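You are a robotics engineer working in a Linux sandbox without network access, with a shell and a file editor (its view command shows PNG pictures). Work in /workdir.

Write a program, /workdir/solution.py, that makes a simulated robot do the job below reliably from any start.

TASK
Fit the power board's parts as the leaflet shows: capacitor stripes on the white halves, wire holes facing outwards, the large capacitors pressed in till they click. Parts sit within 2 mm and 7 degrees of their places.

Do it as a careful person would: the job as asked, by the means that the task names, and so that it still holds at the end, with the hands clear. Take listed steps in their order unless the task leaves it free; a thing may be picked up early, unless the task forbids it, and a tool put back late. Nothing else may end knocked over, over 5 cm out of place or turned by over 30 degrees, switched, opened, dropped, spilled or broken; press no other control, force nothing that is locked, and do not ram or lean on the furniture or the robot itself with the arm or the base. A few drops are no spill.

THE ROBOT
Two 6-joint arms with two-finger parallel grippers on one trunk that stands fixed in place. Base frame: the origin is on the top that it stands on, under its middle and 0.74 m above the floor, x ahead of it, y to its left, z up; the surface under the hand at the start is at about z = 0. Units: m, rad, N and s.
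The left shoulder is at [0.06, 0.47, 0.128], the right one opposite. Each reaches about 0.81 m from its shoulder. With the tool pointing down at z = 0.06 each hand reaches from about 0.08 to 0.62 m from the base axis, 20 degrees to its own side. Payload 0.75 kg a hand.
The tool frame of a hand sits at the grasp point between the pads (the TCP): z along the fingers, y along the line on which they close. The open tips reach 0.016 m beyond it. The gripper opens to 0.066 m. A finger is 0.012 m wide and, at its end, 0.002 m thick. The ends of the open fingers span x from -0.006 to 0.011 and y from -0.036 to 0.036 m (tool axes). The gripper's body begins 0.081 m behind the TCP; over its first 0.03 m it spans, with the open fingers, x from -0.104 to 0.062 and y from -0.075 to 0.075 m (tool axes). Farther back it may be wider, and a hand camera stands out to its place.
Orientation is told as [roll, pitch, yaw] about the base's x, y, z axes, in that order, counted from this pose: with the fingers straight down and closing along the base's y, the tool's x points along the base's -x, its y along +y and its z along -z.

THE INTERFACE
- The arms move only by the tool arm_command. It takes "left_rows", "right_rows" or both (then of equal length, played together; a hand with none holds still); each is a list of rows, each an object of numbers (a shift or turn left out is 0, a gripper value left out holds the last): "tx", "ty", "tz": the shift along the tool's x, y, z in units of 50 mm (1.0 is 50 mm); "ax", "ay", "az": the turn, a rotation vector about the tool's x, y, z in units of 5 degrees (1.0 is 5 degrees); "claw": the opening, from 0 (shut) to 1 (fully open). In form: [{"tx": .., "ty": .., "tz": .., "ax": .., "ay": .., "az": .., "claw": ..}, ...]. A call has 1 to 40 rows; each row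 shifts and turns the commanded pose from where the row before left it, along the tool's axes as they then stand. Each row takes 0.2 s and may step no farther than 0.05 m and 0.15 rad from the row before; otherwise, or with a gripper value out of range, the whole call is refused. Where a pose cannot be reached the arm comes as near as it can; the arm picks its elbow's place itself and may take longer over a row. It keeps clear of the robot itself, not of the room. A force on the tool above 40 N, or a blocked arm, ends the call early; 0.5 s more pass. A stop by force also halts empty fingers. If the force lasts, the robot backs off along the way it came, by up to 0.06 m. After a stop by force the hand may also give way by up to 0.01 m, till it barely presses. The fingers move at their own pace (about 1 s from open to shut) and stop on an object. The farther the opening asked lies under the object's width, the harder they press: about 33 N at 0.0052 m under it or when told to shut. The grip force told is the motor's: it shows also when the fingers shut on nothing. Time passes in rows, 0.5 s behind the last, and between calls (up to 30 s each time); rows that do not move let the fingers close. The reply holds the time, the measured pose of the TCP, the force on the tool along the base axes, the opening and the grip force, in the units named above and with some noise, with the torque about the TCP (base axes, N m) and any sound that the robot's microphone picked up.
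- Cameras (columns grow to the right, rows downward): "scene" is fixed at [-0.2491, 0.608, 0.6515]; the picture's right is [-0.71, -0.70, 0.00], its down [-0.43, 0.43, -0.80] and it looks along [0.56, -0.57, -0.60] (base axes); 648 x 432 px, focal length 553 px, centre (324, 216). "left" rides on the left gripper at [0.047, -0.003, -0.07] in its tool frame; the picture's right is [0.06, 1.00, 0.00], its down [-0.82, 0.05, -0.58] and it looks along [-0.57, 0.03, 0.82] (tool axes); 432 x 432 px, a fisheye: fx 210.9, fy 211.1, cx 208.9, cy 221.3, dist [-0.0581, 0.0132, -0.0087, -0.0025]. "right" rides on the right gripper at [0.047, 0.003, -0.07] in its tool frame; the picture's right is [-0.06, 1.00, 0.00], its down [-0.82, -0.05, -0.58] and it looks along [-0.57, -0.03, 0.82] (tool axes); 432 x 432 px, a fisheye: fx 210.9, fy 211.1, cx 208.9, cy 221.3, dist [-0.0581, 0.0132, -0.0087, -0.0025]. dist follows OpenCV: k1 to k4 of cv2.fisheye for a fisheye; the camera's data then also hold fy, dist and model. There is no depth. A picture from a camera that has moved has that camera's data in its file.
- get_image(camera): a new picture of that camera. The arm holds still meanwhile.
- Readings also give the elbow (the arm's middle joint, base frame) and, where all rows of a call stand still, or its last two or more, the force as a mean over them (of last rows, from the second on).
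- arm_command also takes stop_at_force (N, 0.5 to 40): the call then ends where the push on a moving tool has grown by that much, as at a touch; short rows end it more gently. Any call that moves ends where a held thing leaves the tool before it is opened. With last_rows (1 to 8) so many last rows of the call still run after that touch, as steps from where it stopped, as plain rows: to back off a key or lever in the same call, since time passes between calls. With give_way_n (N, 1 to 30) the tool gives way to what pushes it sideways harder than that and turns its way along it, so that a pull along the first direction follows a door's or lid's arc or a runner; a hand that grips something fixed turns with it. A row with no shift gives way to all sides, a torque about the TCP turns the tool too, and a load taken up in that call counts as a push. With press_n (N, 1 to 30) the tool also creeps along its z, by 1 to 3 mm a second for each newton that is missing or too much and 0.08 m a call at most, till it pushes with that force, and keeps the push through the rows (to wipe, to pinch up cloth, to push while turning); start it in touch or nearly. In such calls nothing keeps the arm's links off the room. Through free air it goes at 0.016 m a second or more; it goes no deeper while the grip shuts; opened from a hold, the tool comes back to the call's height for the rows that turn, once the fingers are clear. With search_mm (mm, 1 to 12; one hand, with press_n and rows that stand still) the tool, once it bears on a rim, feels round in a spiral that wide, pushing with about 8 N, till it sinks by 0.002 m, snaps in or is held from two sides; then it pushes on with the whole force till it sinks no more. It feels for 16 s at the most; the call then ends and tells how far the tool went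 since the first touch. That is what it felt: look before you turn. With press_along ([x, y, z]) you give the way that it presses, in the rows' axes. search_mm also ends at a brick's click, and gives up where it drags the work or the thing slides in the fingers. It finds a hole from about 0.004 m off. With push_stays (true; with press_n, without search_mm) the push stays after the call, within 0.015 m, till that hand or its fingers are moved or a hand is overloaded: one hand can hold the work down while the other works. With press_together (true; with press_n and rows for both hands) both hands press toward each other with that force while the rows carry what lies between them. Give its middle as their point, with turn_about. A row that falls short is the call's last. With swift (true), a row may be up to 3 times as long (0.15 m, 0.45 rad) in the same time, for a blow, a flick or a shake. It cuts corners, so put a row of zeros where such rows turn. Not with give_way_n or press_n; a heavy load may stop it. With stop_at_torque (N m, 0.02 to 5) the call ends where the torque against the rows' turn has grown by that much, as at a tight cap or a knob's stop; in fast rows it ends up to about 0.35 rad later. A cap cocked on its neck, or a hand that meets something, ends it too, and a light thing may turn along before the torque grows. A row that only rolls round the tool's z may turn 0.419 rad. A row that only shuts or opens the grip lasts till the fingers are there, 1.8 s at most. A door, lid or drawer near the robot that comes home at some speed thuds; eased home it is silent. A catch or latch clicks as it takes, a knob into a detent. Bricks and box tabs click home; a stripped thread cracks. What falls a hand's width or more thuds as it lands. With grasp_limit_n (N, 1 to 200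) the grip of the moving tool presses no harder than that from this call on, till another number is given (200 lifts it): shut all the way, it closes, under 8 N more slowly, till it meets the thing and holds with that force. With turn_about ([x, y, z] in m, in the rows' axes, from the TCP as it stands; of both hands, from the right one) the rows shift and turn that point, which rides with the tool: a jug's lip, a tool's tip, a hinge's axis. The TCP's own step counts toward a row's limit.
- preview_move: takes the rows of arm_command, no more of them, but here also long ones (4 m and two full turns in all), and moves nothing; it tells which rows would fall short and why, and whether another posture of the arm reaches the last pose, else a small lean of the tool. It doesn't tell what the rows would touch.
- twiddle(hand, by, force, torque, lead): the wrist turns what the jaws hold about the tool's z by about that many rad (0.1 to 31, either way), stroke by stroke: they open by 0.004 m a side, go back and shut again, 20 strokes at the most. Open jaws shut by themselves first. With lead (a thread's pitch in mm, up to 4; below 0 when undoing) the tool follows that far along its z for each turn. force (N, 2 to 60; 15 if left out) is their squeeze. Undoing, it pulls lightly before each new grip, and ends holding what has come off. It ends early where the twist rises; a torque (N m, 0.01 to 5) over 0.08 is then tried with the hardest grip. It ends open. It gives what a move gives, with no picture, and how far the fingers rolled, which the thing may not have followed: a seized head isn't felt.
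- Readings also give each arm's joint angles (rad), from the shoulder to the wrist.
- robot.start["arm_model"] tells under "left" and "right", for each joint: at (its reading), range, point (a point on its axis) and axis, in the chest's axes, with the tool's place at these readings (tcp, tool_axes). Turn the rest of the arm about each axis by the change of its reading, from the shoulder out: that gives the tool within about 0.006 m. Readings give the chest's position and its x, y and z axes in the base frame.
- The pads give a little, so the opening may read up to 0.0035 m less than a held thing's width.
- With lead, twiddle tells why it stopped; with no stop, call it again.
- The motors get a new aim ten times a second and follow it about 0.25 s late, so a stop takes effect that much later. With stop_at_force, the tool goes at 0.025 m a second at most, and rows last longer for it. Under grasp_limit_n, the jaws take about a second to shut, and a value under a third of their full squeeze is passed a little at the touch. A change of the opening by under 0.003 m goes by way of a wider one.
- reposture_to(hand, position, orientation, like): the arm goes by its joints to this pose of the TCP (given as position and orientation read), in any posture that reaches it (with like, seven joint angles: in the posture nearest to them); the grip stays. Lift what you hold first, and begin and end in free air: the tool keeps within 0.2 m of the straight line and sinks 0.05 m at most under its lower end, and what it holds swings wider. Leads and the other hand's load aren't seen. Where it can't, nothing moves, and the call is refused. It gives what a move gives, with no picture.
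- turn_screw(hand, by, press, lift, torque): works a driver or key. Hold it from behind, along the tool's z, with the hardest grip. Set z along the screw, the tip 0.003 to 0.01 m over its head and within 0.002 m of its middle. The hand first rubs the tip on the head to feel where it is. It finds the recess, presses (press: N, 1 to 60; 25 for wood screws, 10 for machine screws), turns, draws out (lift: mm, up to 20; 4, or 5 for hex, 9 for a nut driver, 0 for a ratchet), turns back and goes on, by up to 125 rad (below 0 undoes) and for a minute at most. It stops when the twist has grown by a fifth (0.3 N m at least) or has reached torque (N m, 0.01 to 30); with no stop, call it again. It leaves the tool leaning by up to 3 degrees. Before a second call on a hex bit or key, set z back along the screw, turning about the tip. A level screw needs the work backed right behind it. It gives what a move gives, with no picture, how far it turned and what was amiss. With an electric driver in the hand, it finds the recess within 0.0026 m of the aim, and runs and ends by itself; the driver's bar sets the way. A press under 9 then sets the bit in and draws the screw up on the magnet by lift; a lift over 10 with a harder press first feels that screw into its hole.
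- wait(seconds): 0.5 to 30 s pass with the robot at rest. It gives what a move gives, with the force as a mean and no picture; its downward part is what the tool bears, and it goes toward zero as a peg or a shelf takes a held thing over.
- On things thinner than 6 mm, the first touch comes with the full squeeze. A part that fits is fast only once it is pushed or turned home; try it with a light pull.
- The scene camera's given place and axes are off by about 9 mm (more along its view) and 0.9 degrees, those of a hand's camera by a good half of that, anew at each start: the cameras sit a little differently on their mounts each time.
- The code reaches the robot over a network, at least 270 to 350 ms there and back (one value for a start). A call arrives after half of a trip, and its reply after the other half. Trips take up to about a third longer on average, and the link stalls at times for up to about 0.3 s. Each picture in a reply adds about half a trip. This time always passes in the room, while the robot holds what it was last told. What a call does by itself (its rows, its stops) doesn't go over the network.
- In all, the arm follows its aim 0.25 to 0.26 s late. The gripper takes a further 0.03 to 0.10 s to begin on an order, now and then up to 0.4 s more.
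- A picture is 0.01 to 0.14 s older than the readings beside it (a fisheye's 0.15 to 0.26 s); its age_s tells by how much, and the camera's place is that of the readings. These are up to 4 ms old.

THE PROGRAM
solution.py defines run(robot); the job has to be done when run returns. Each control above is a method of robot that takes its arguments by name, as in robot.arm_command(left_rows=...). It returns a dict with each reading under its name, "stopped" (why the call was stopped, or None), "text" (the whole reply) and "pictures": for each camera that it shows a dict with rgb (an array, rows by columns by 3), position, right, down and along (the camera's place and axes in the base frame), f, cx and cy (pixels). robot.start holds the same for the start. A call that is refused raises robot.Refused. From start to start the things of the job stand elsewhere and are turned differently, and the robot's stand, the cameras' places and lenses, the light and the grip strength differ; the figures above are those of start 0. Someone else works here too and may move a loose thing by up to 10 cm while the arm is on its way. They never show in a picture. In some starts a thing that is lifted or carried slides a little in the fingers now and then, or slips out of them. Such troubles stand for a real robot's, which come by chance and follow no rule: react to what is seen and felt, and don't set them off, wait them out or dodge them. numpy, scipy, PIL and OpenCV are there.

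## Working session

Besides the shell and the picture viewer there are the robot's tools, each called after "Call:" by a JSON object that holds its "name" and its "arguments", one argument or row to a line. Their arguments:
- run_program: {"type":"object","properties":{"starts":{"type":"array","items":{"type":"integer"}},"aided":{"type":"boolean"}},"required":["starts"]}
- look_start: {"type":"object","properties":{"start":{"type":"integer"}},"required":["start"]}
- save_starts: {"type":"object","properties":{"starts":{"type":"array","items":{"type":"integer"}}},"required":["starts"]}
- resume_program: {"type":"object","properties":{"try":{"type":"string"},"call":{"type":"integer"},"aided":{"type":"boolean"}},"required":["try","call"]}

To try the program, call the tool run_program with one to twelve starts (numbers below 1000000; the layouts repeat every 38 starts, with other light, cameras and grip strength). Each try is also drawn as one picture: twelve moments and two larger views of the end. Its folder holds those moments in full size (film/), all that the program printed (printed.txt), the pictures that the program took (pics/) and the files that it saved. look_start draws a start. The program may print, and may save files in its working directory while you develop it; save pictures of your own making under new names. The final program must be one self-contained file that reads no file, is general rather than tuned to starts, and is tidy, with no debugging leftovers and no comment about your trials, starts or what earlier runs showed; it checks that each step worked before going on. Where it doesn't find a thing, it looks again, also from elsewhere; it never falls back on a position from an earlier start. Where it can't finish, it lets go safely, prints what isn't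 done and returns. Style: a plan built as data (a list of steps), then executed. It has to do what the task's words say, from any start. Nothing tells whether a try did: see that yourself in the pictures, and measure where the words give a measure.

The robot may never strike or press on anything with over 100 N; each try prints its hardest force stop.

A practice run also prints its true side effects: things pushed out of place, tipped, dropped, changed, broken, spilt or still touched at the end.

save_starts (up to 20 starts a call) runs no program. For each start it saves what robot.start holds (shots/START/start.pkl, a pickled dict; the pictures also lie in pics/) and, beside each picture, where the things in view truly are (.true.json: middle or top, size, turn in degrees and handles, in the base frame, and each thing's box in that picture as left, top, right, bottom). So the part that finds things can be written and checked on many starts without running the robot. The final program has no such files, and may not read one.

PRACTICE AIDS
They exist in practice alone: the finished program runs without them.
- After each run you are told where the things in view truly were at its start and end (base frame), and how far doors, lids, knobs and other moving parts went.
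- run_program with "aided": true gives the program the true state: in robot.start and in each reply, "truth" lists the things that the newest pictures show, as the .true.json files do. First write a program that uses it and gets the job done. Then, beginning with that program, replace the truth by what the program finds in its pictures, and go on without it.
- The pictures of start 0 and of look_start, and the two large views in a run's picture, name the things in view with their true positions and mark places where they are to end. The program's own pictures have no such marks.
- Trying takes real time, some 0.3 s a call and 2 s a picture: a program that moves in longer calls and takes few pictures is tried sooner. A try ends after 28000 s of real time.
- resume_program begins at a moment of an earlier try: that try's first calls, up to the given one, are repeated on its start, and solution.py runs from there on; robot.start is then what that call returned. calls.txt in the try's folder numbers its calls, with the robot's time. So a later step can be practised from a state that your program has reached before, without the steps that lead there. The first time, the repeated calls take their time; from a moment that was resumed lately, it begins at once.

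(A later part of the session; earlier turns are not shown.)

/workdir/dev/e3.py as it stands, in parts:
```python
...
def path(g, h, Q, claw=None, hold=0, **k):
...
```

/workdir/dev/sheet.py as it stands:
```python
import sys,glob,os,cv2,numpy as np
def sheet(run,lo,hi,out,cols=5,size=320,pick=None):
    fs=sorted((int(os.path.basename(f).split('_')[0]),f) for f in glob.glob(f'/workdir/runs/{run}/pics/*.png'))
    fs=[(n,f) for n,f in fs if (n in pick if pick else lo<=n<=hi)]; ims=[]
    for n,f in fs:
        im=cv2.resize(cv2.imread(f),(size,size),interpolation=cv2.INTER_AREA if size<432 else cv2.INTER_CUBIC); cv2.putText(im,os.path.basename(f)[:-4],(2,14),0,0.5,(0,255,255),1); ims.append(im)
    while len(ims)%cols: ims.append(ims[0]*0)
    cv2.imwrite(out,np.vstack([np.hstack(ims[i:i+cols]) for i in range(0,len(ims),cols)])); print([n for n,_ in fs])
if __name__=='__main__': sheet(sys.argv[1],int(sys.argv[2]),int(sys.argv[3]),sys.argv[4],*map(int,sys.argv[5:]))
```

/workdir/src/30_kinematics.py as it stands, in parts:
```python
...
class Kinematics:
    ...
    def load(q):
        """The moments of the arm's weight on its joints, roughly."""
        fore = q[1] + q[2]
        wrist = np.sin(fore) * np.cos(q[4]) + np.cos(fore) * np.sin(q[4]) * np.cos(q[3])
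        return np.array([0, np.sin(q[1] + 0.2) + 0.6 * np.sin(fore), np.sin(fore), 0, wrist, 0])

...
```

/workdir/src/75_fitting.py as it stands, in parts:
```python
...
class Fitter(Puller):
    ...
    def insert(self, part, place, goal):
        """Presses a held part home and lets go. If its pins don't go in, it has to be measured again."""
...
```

View /workdir/tmp/a.png

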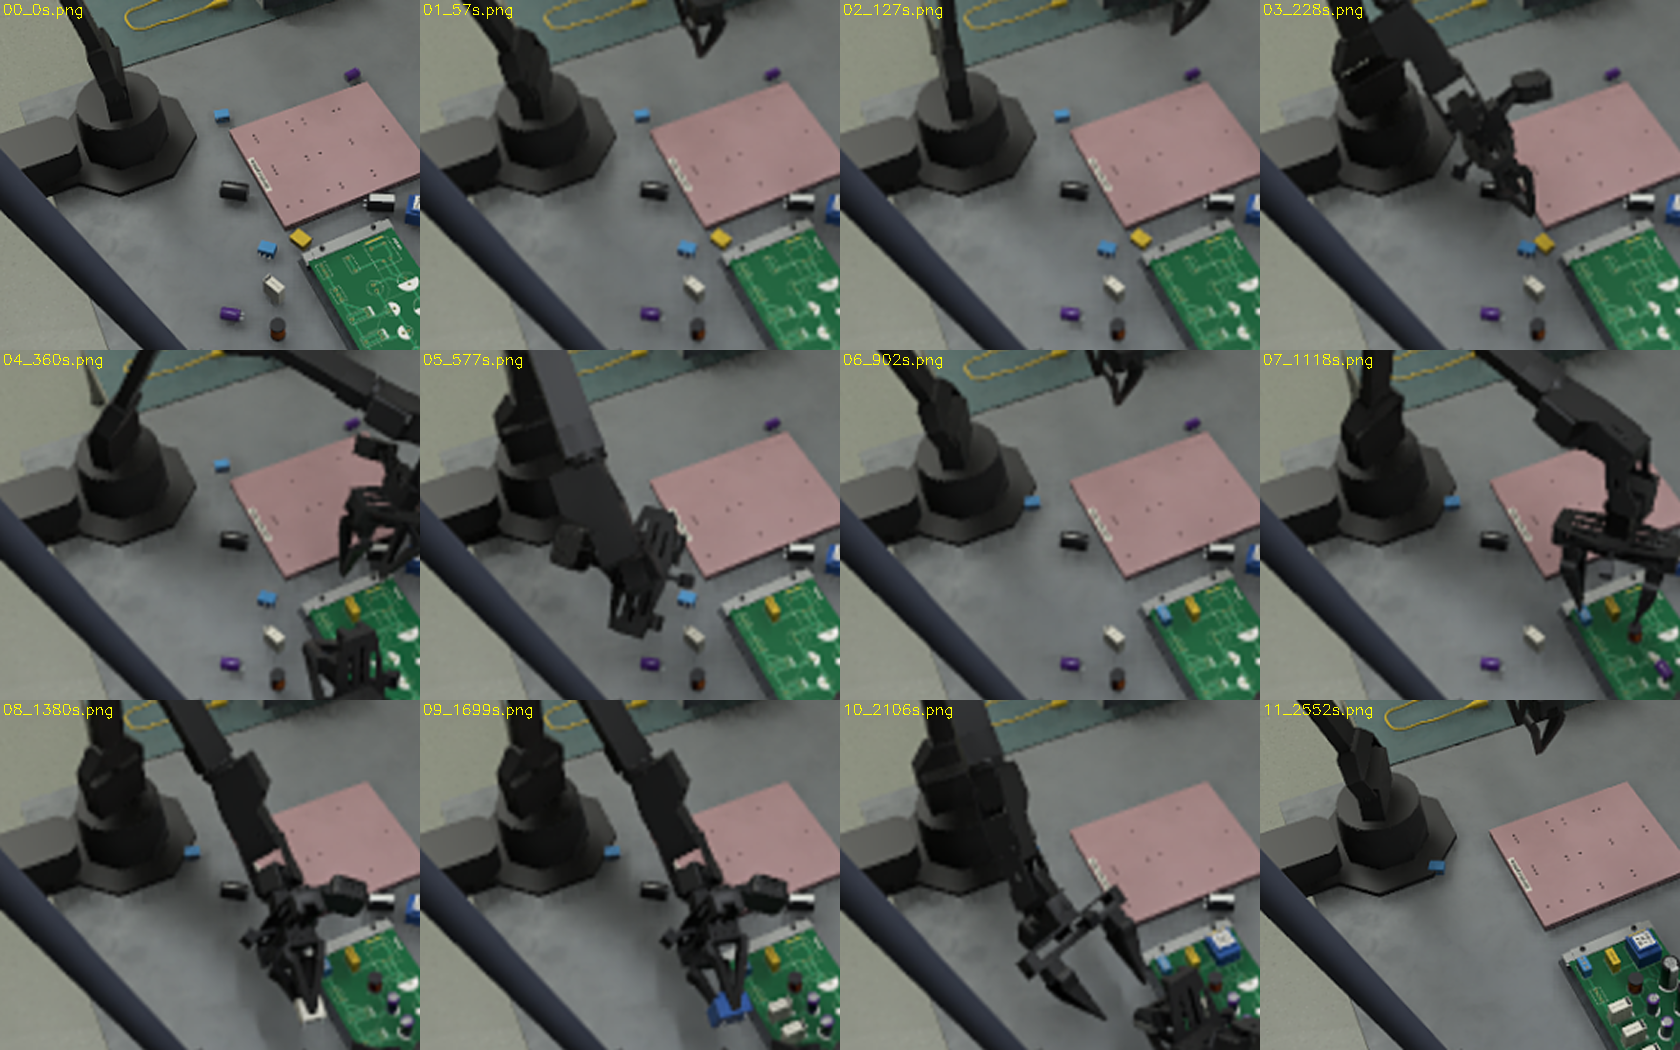

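```bash
cd /workdir; awk '$2>500 && $2<725' runs/035_start153/calls.txt | awk '{printf "%s:%s:%s ",$1,$2,substr($4,1,3)}'; echo; python - <<'E'
import glob,os,json,sys,numpy as np
sys.path.insert(0,'dev')
fs=sorted((int(os.path.basename(f).split('_')[0]),f) for f in glob.glob('runs/035_start153/pics/*.png'))
calls=[l.split() for l in open('runs/035_start153/calls.txt')]
g=[c for c in calls if c[3]=='get_image']
fs=[x for x in fs if x[0]>0]
print(len(fs),len(g))
pick=[]
for (n,f),c in zip(fs,g):
    if 520<float(c[1])<722:
        j=json.load(open(f[:-4]+'.json')); print(n,f.split('/')[-1],c[0],c[1],np.round(j['position'],3),np.round(j['along'],2)); pick.append(n)
from sheet import sheet
sheet('035_start153',0,0,'tmp/b.png',6,300,pick)
E
```

```text
202:500.8:arm 203:503.0:arm 204:508.4:arm 205:508.7:get 206:509.2:get 207:513.2:arm 208:513.5:get 209:517.5:arm 210:517.7:get 211:521.7:arm 212:522.0:get 213:528.0:arm 214:533.4:arm 215:533.7:get 216:535.7:arm 217:536.9:arm 218:538.1:arm 219:539.3:arm 220:540.6:arm 221:541.8:arm 222:542.9:arm 223:544.3:arm 224:545.7:arm 225:546.9:arm 226:548.5:arm 227:550.3:arm 228:550.6:get 229:554.7:arm 230:555.0:get 231:557.2:arm 232:557.5:get 233:564.7:arm 234:567.5:arm 235:567.8:get 236:572.4:arm 237:572.6:get 238:577.0:arm 239:577.3:get 240:583.4:arm 241:583.7:get 242:586.5:arm 243:587.7:arm 244:588.9:arm 245:590.1:arm 246:591.5:arm 247:593.0:arm 248:600.7:arm 249:601.0:get 250:605.2:arm 251:610.7:arm 252:610.9:get 253:611.5:get 254:615.4:arm 255:615.7:get 256:619.7:arm 257:619.9:get 258:623.9:arm 259:624.2:get 260:630.4:arm 261:636.5:arm 262:636.7:get 263:644.2:arm 264:644.4:get 265:647.2:arm 266:648.4:arm 267:649.6:arm 268:650.8:arm 269:652.4:arm 270:656.6:arm 271:660.2:arm 272:665.4:arm 273:665.7:get 274:666.2:get 275:670.2:arm 276:670.5:get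 277:674.4:arm 278:674.7:get 279:678.7:arm 280:679.0:get 281:685.2:arm 282:694.1:arm 283:695.3:arm 284:695.6:get 285:697.5:arm 286:698.7:arm 287:699.9:arm 288:701.1:arm 289:702.3:arm 290:703.5:arm 291:704.6:arm 292:706.0:arm 293:707.4:arm 294:709.4:arm 295:711.0:arm 296:714.8:arm 297:717.9:arm 298:718.1:get 299:723.5:arm 300:723.8:get 
340 340
249 249_left.png 212 522.0 [0.165 0.114 0.182] [-0.33 -0.54 -0.78]
252 252_right.png 215 533.7 [ 0.287 -0.074  0.166] [-0.22  0.32 -0.92]
266 266_right.png 228 550.6 [ 0.29  -0.07   0.166] [-0.39  0.43 -0.81]
268 268_right.png 230 555.0 [0.24  0.014 0.145] [-0.14 -0.67 -0.73]
270 270_left.png 232 557.5 [0.21  0.423 0.141] [ 0.44  0.18 -0.88]
273 273_left.png 235 567.8 [0.192 0.505 0.13 ] [ 0.41 -0.58 -0.7 ]
275 275_left.png 237 572.6 [0.193 0.204 0.141] [-0.37 -0.42 -0.83]
278 278_left.png 239 577.3 [0.143 0.113 0.126] [-0.09  0.68 -0.73]
280 280_left.png 241 583.7 [0.2   0.212 0.128] [-0.37 -0.42 -0.83]
288 288_left.png 249 601.0 [0.166 0.017 0.177] [-0.22 -0.17 -0.96]
292 292_left.png 252 610.9 [0.199 0.064 0.143] [-0.68 -0.72 -0.15]
293 293_right.png 253 611.5 [ 0.173 -0.121  0.19 ] [-0.32  0.57 -0.76]
295 295_right.png 255 615.7 [ 0.173 -0.122  0.189] [-0.32  0.57 -0.76]
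297 297_right.png 257 619.9 [ 0.172 -0.122  0.188] [-0.32  0.57 -0.76]
299 299_right.png 259 624.2 [ 0.172 -0.122  0.188] [-0.32  0.56 -0.76]
302 302_left.png 262 636.7 [0.166 0.018 0.176] [-0.22 -0.18 -0.96]
305 305_right.png 264 644.4 [ 0.219 -0.098  0.157] [-0.73  0.6  -0.31]
314 314_right.png 273 665.7 [ 0.148 -0.082  0.11 ] [0.02 0.97 0.25]
315 315_left.png 274 666.2 [0.165 0.11  0.185] [-0.33 -0.55 -0.77]
317 317_left.png 276 670.5 [0.165 0.111 0.184] [-0.33 -0.55 -0.77]
319 319_left.png 278 674.7 [0.165 0.111 0.184] [-0.33 -0.55 -0.77]
322 322_left.png 280 679.0 [0.165 0.111 0.183] [-0.33 -0.55 -0.77]
326 326_right.png 284 695.6 [0.22  0.047 0.147] [ 0.02  0.74 -0.68]
341 341_left.png 298 718.1 [0.196 0.106 0.154] [ 0.61  0.02 -0.8 ]
[249, 252, 266, 268, 270, 273, 275, 278, 280, 288, 292, 293, 295, 297, 299, 302, 305, 314, 315, 317, 319, 322, 326, 341]
```

View /workdir/tmp/b.png

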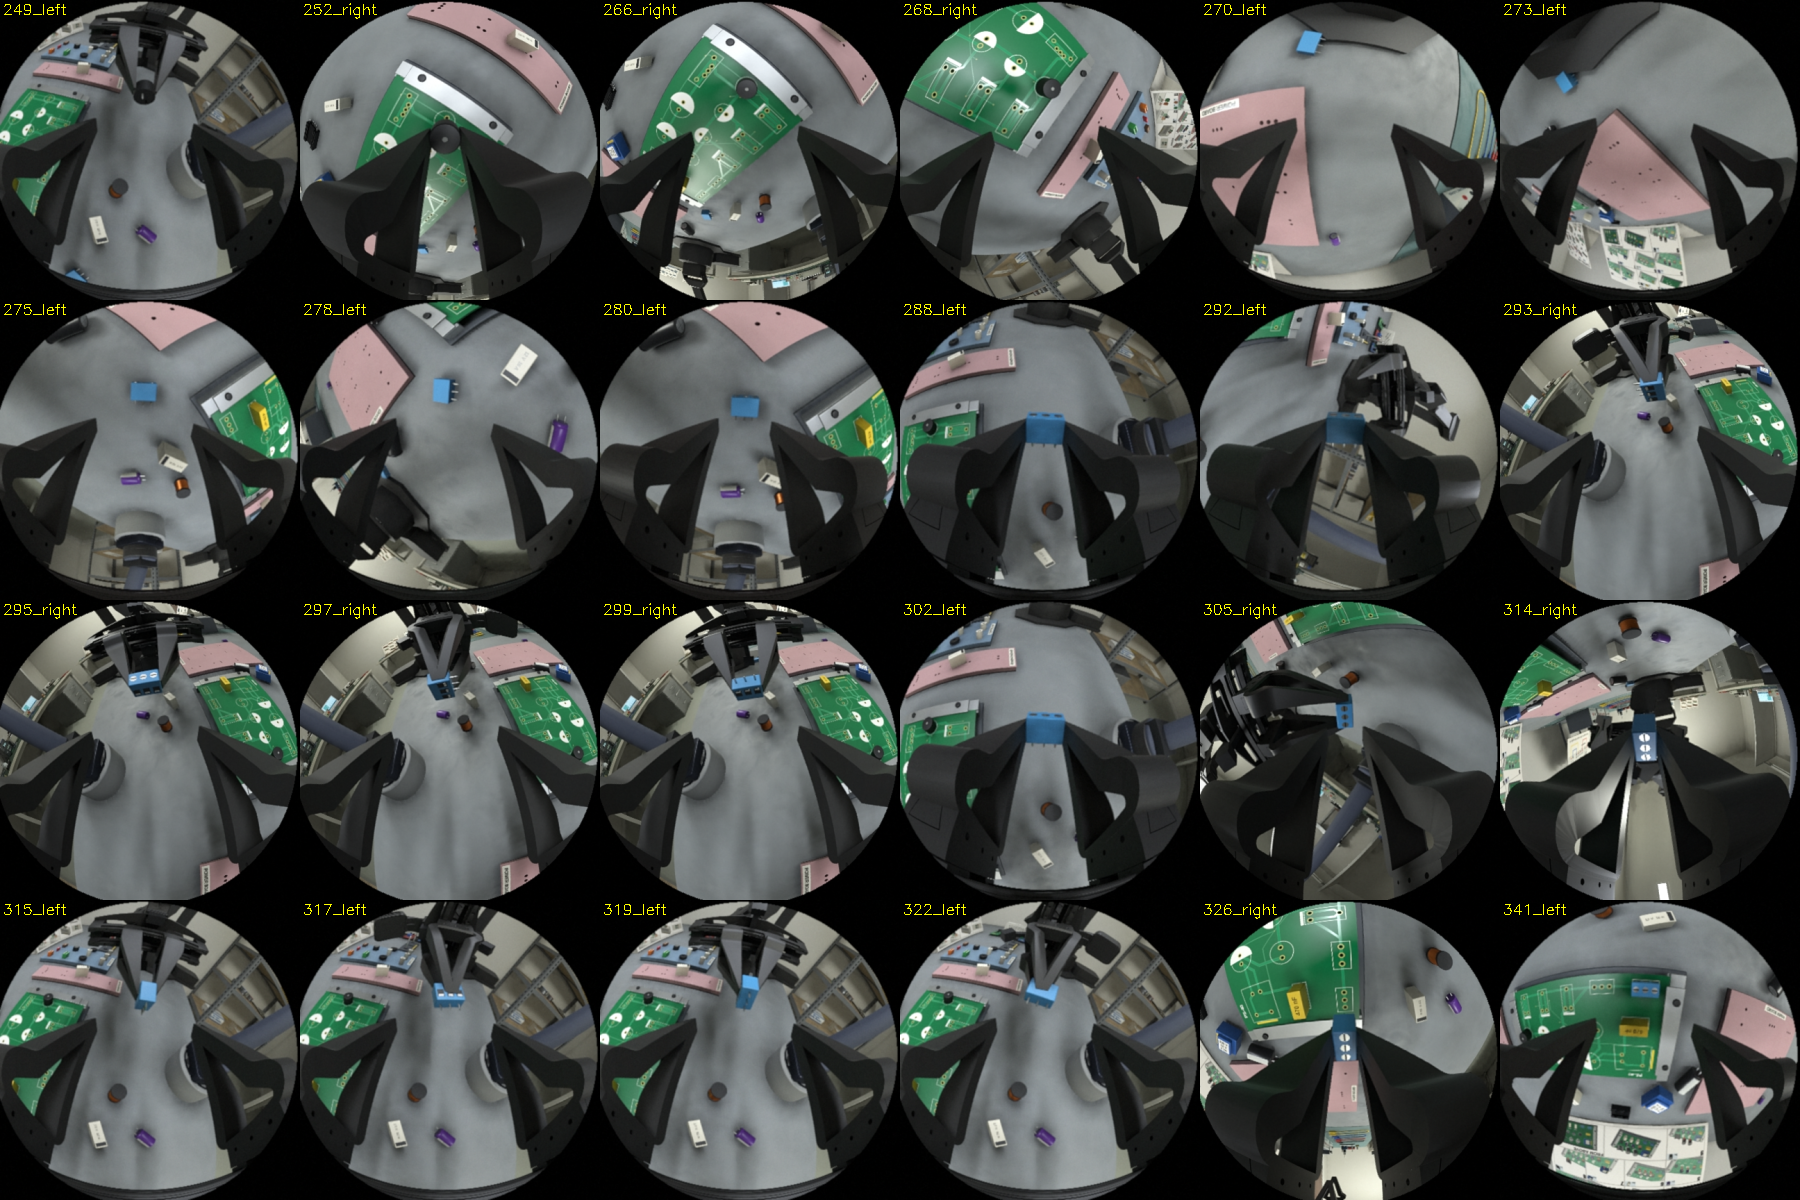

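```bash
cd /workdir; python - <<'E'
import glob,os,cv2,numpy as np
ims=[]
for s in (154,158,161,166,176,179,181,182,188,159):
    fs=sorted((int(os.path.basename(f).split('_')[0]),f) for f in glob.glob(f'runs/035_start{s}/pics/*.png'))
    im=cv2.imread(fs[-3][1])[20:280,70:350]; im=cv2.resize(im,(392,364),interpolation=cv2.INTER_CUBIC)
    cv2.putText(im,str(s),(4,18),0,0.6,(0,255,255),2); ims.append(im)
cv2.imwrite('tmp/c.png',np.vstack([np.hstack(ims[:5]),np.hstack(ims[5:])]))
E
grep -n "print(" solution.py; grep -niE "trial|layout|debug|todo|earlier run|start [0-9]|truth|open\(|pickle|\.save|imwrite" solution.py; sed -n 1,32p solution.py; cmp solution.py bak/solution_clean_0245.py && echo unchanged; cat runs/035_start*/printed.txt | grep -c "left the tool"; cat runs/035_start*/printed.txt | grep -cE "fingers missed|did not get round"
```

```text
2982:                print(f"{step.title}: {mishap}")
3018:        print("Not done: " + "; ".join(undone) if undone else "All parts are fitted.")
"""Fits the power board's parts as the leaflet shows.

The board's own holes calibrate both arms. The hand cameras then find the parts by fitting models of them to the
pictures. Each part is picked up, passed from hand to hand till it points pins down, measured in the fingers, felt
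into its holes, pressed home and looked at. make_plan lists the steps, and run carries them out.
"""
import itertools
from collections import Counter
from collections.abc import Callable
from contextlib import contextmanager, suppress
from dataclasses import dataclass
from functools import cached_property, lru_cache

import cv2
import numpy as np
from scipy.optimize import least_squares
from scipy.sparse import csr_array
from scipy.spatial import cKDTree

MM = 1e-3
DEG = np.pi / 180
UP = np.array([0.0, 0.0, 1.0])


# ---------------------------------------------------------------- geometry

def rx(a):
    c, s = np.cos(a), np.sin(a)
    return np.array([[1, 0, 0], [0, c, -s], [0, s, c]])


def ry(a):
unchanged
9
5
```

View /workdir/tmp/c.png

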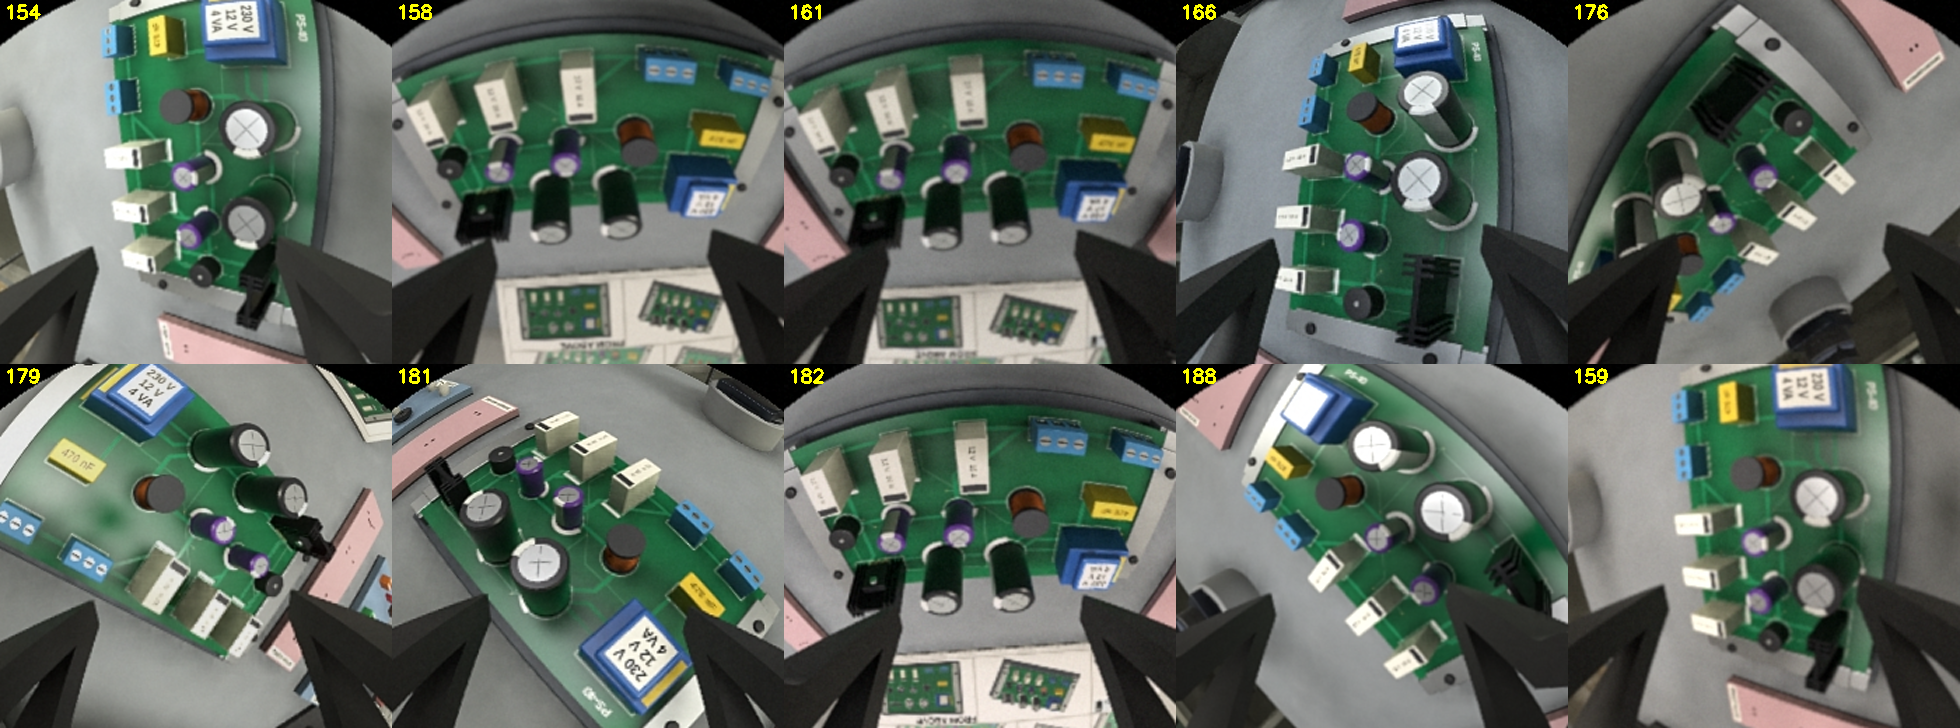

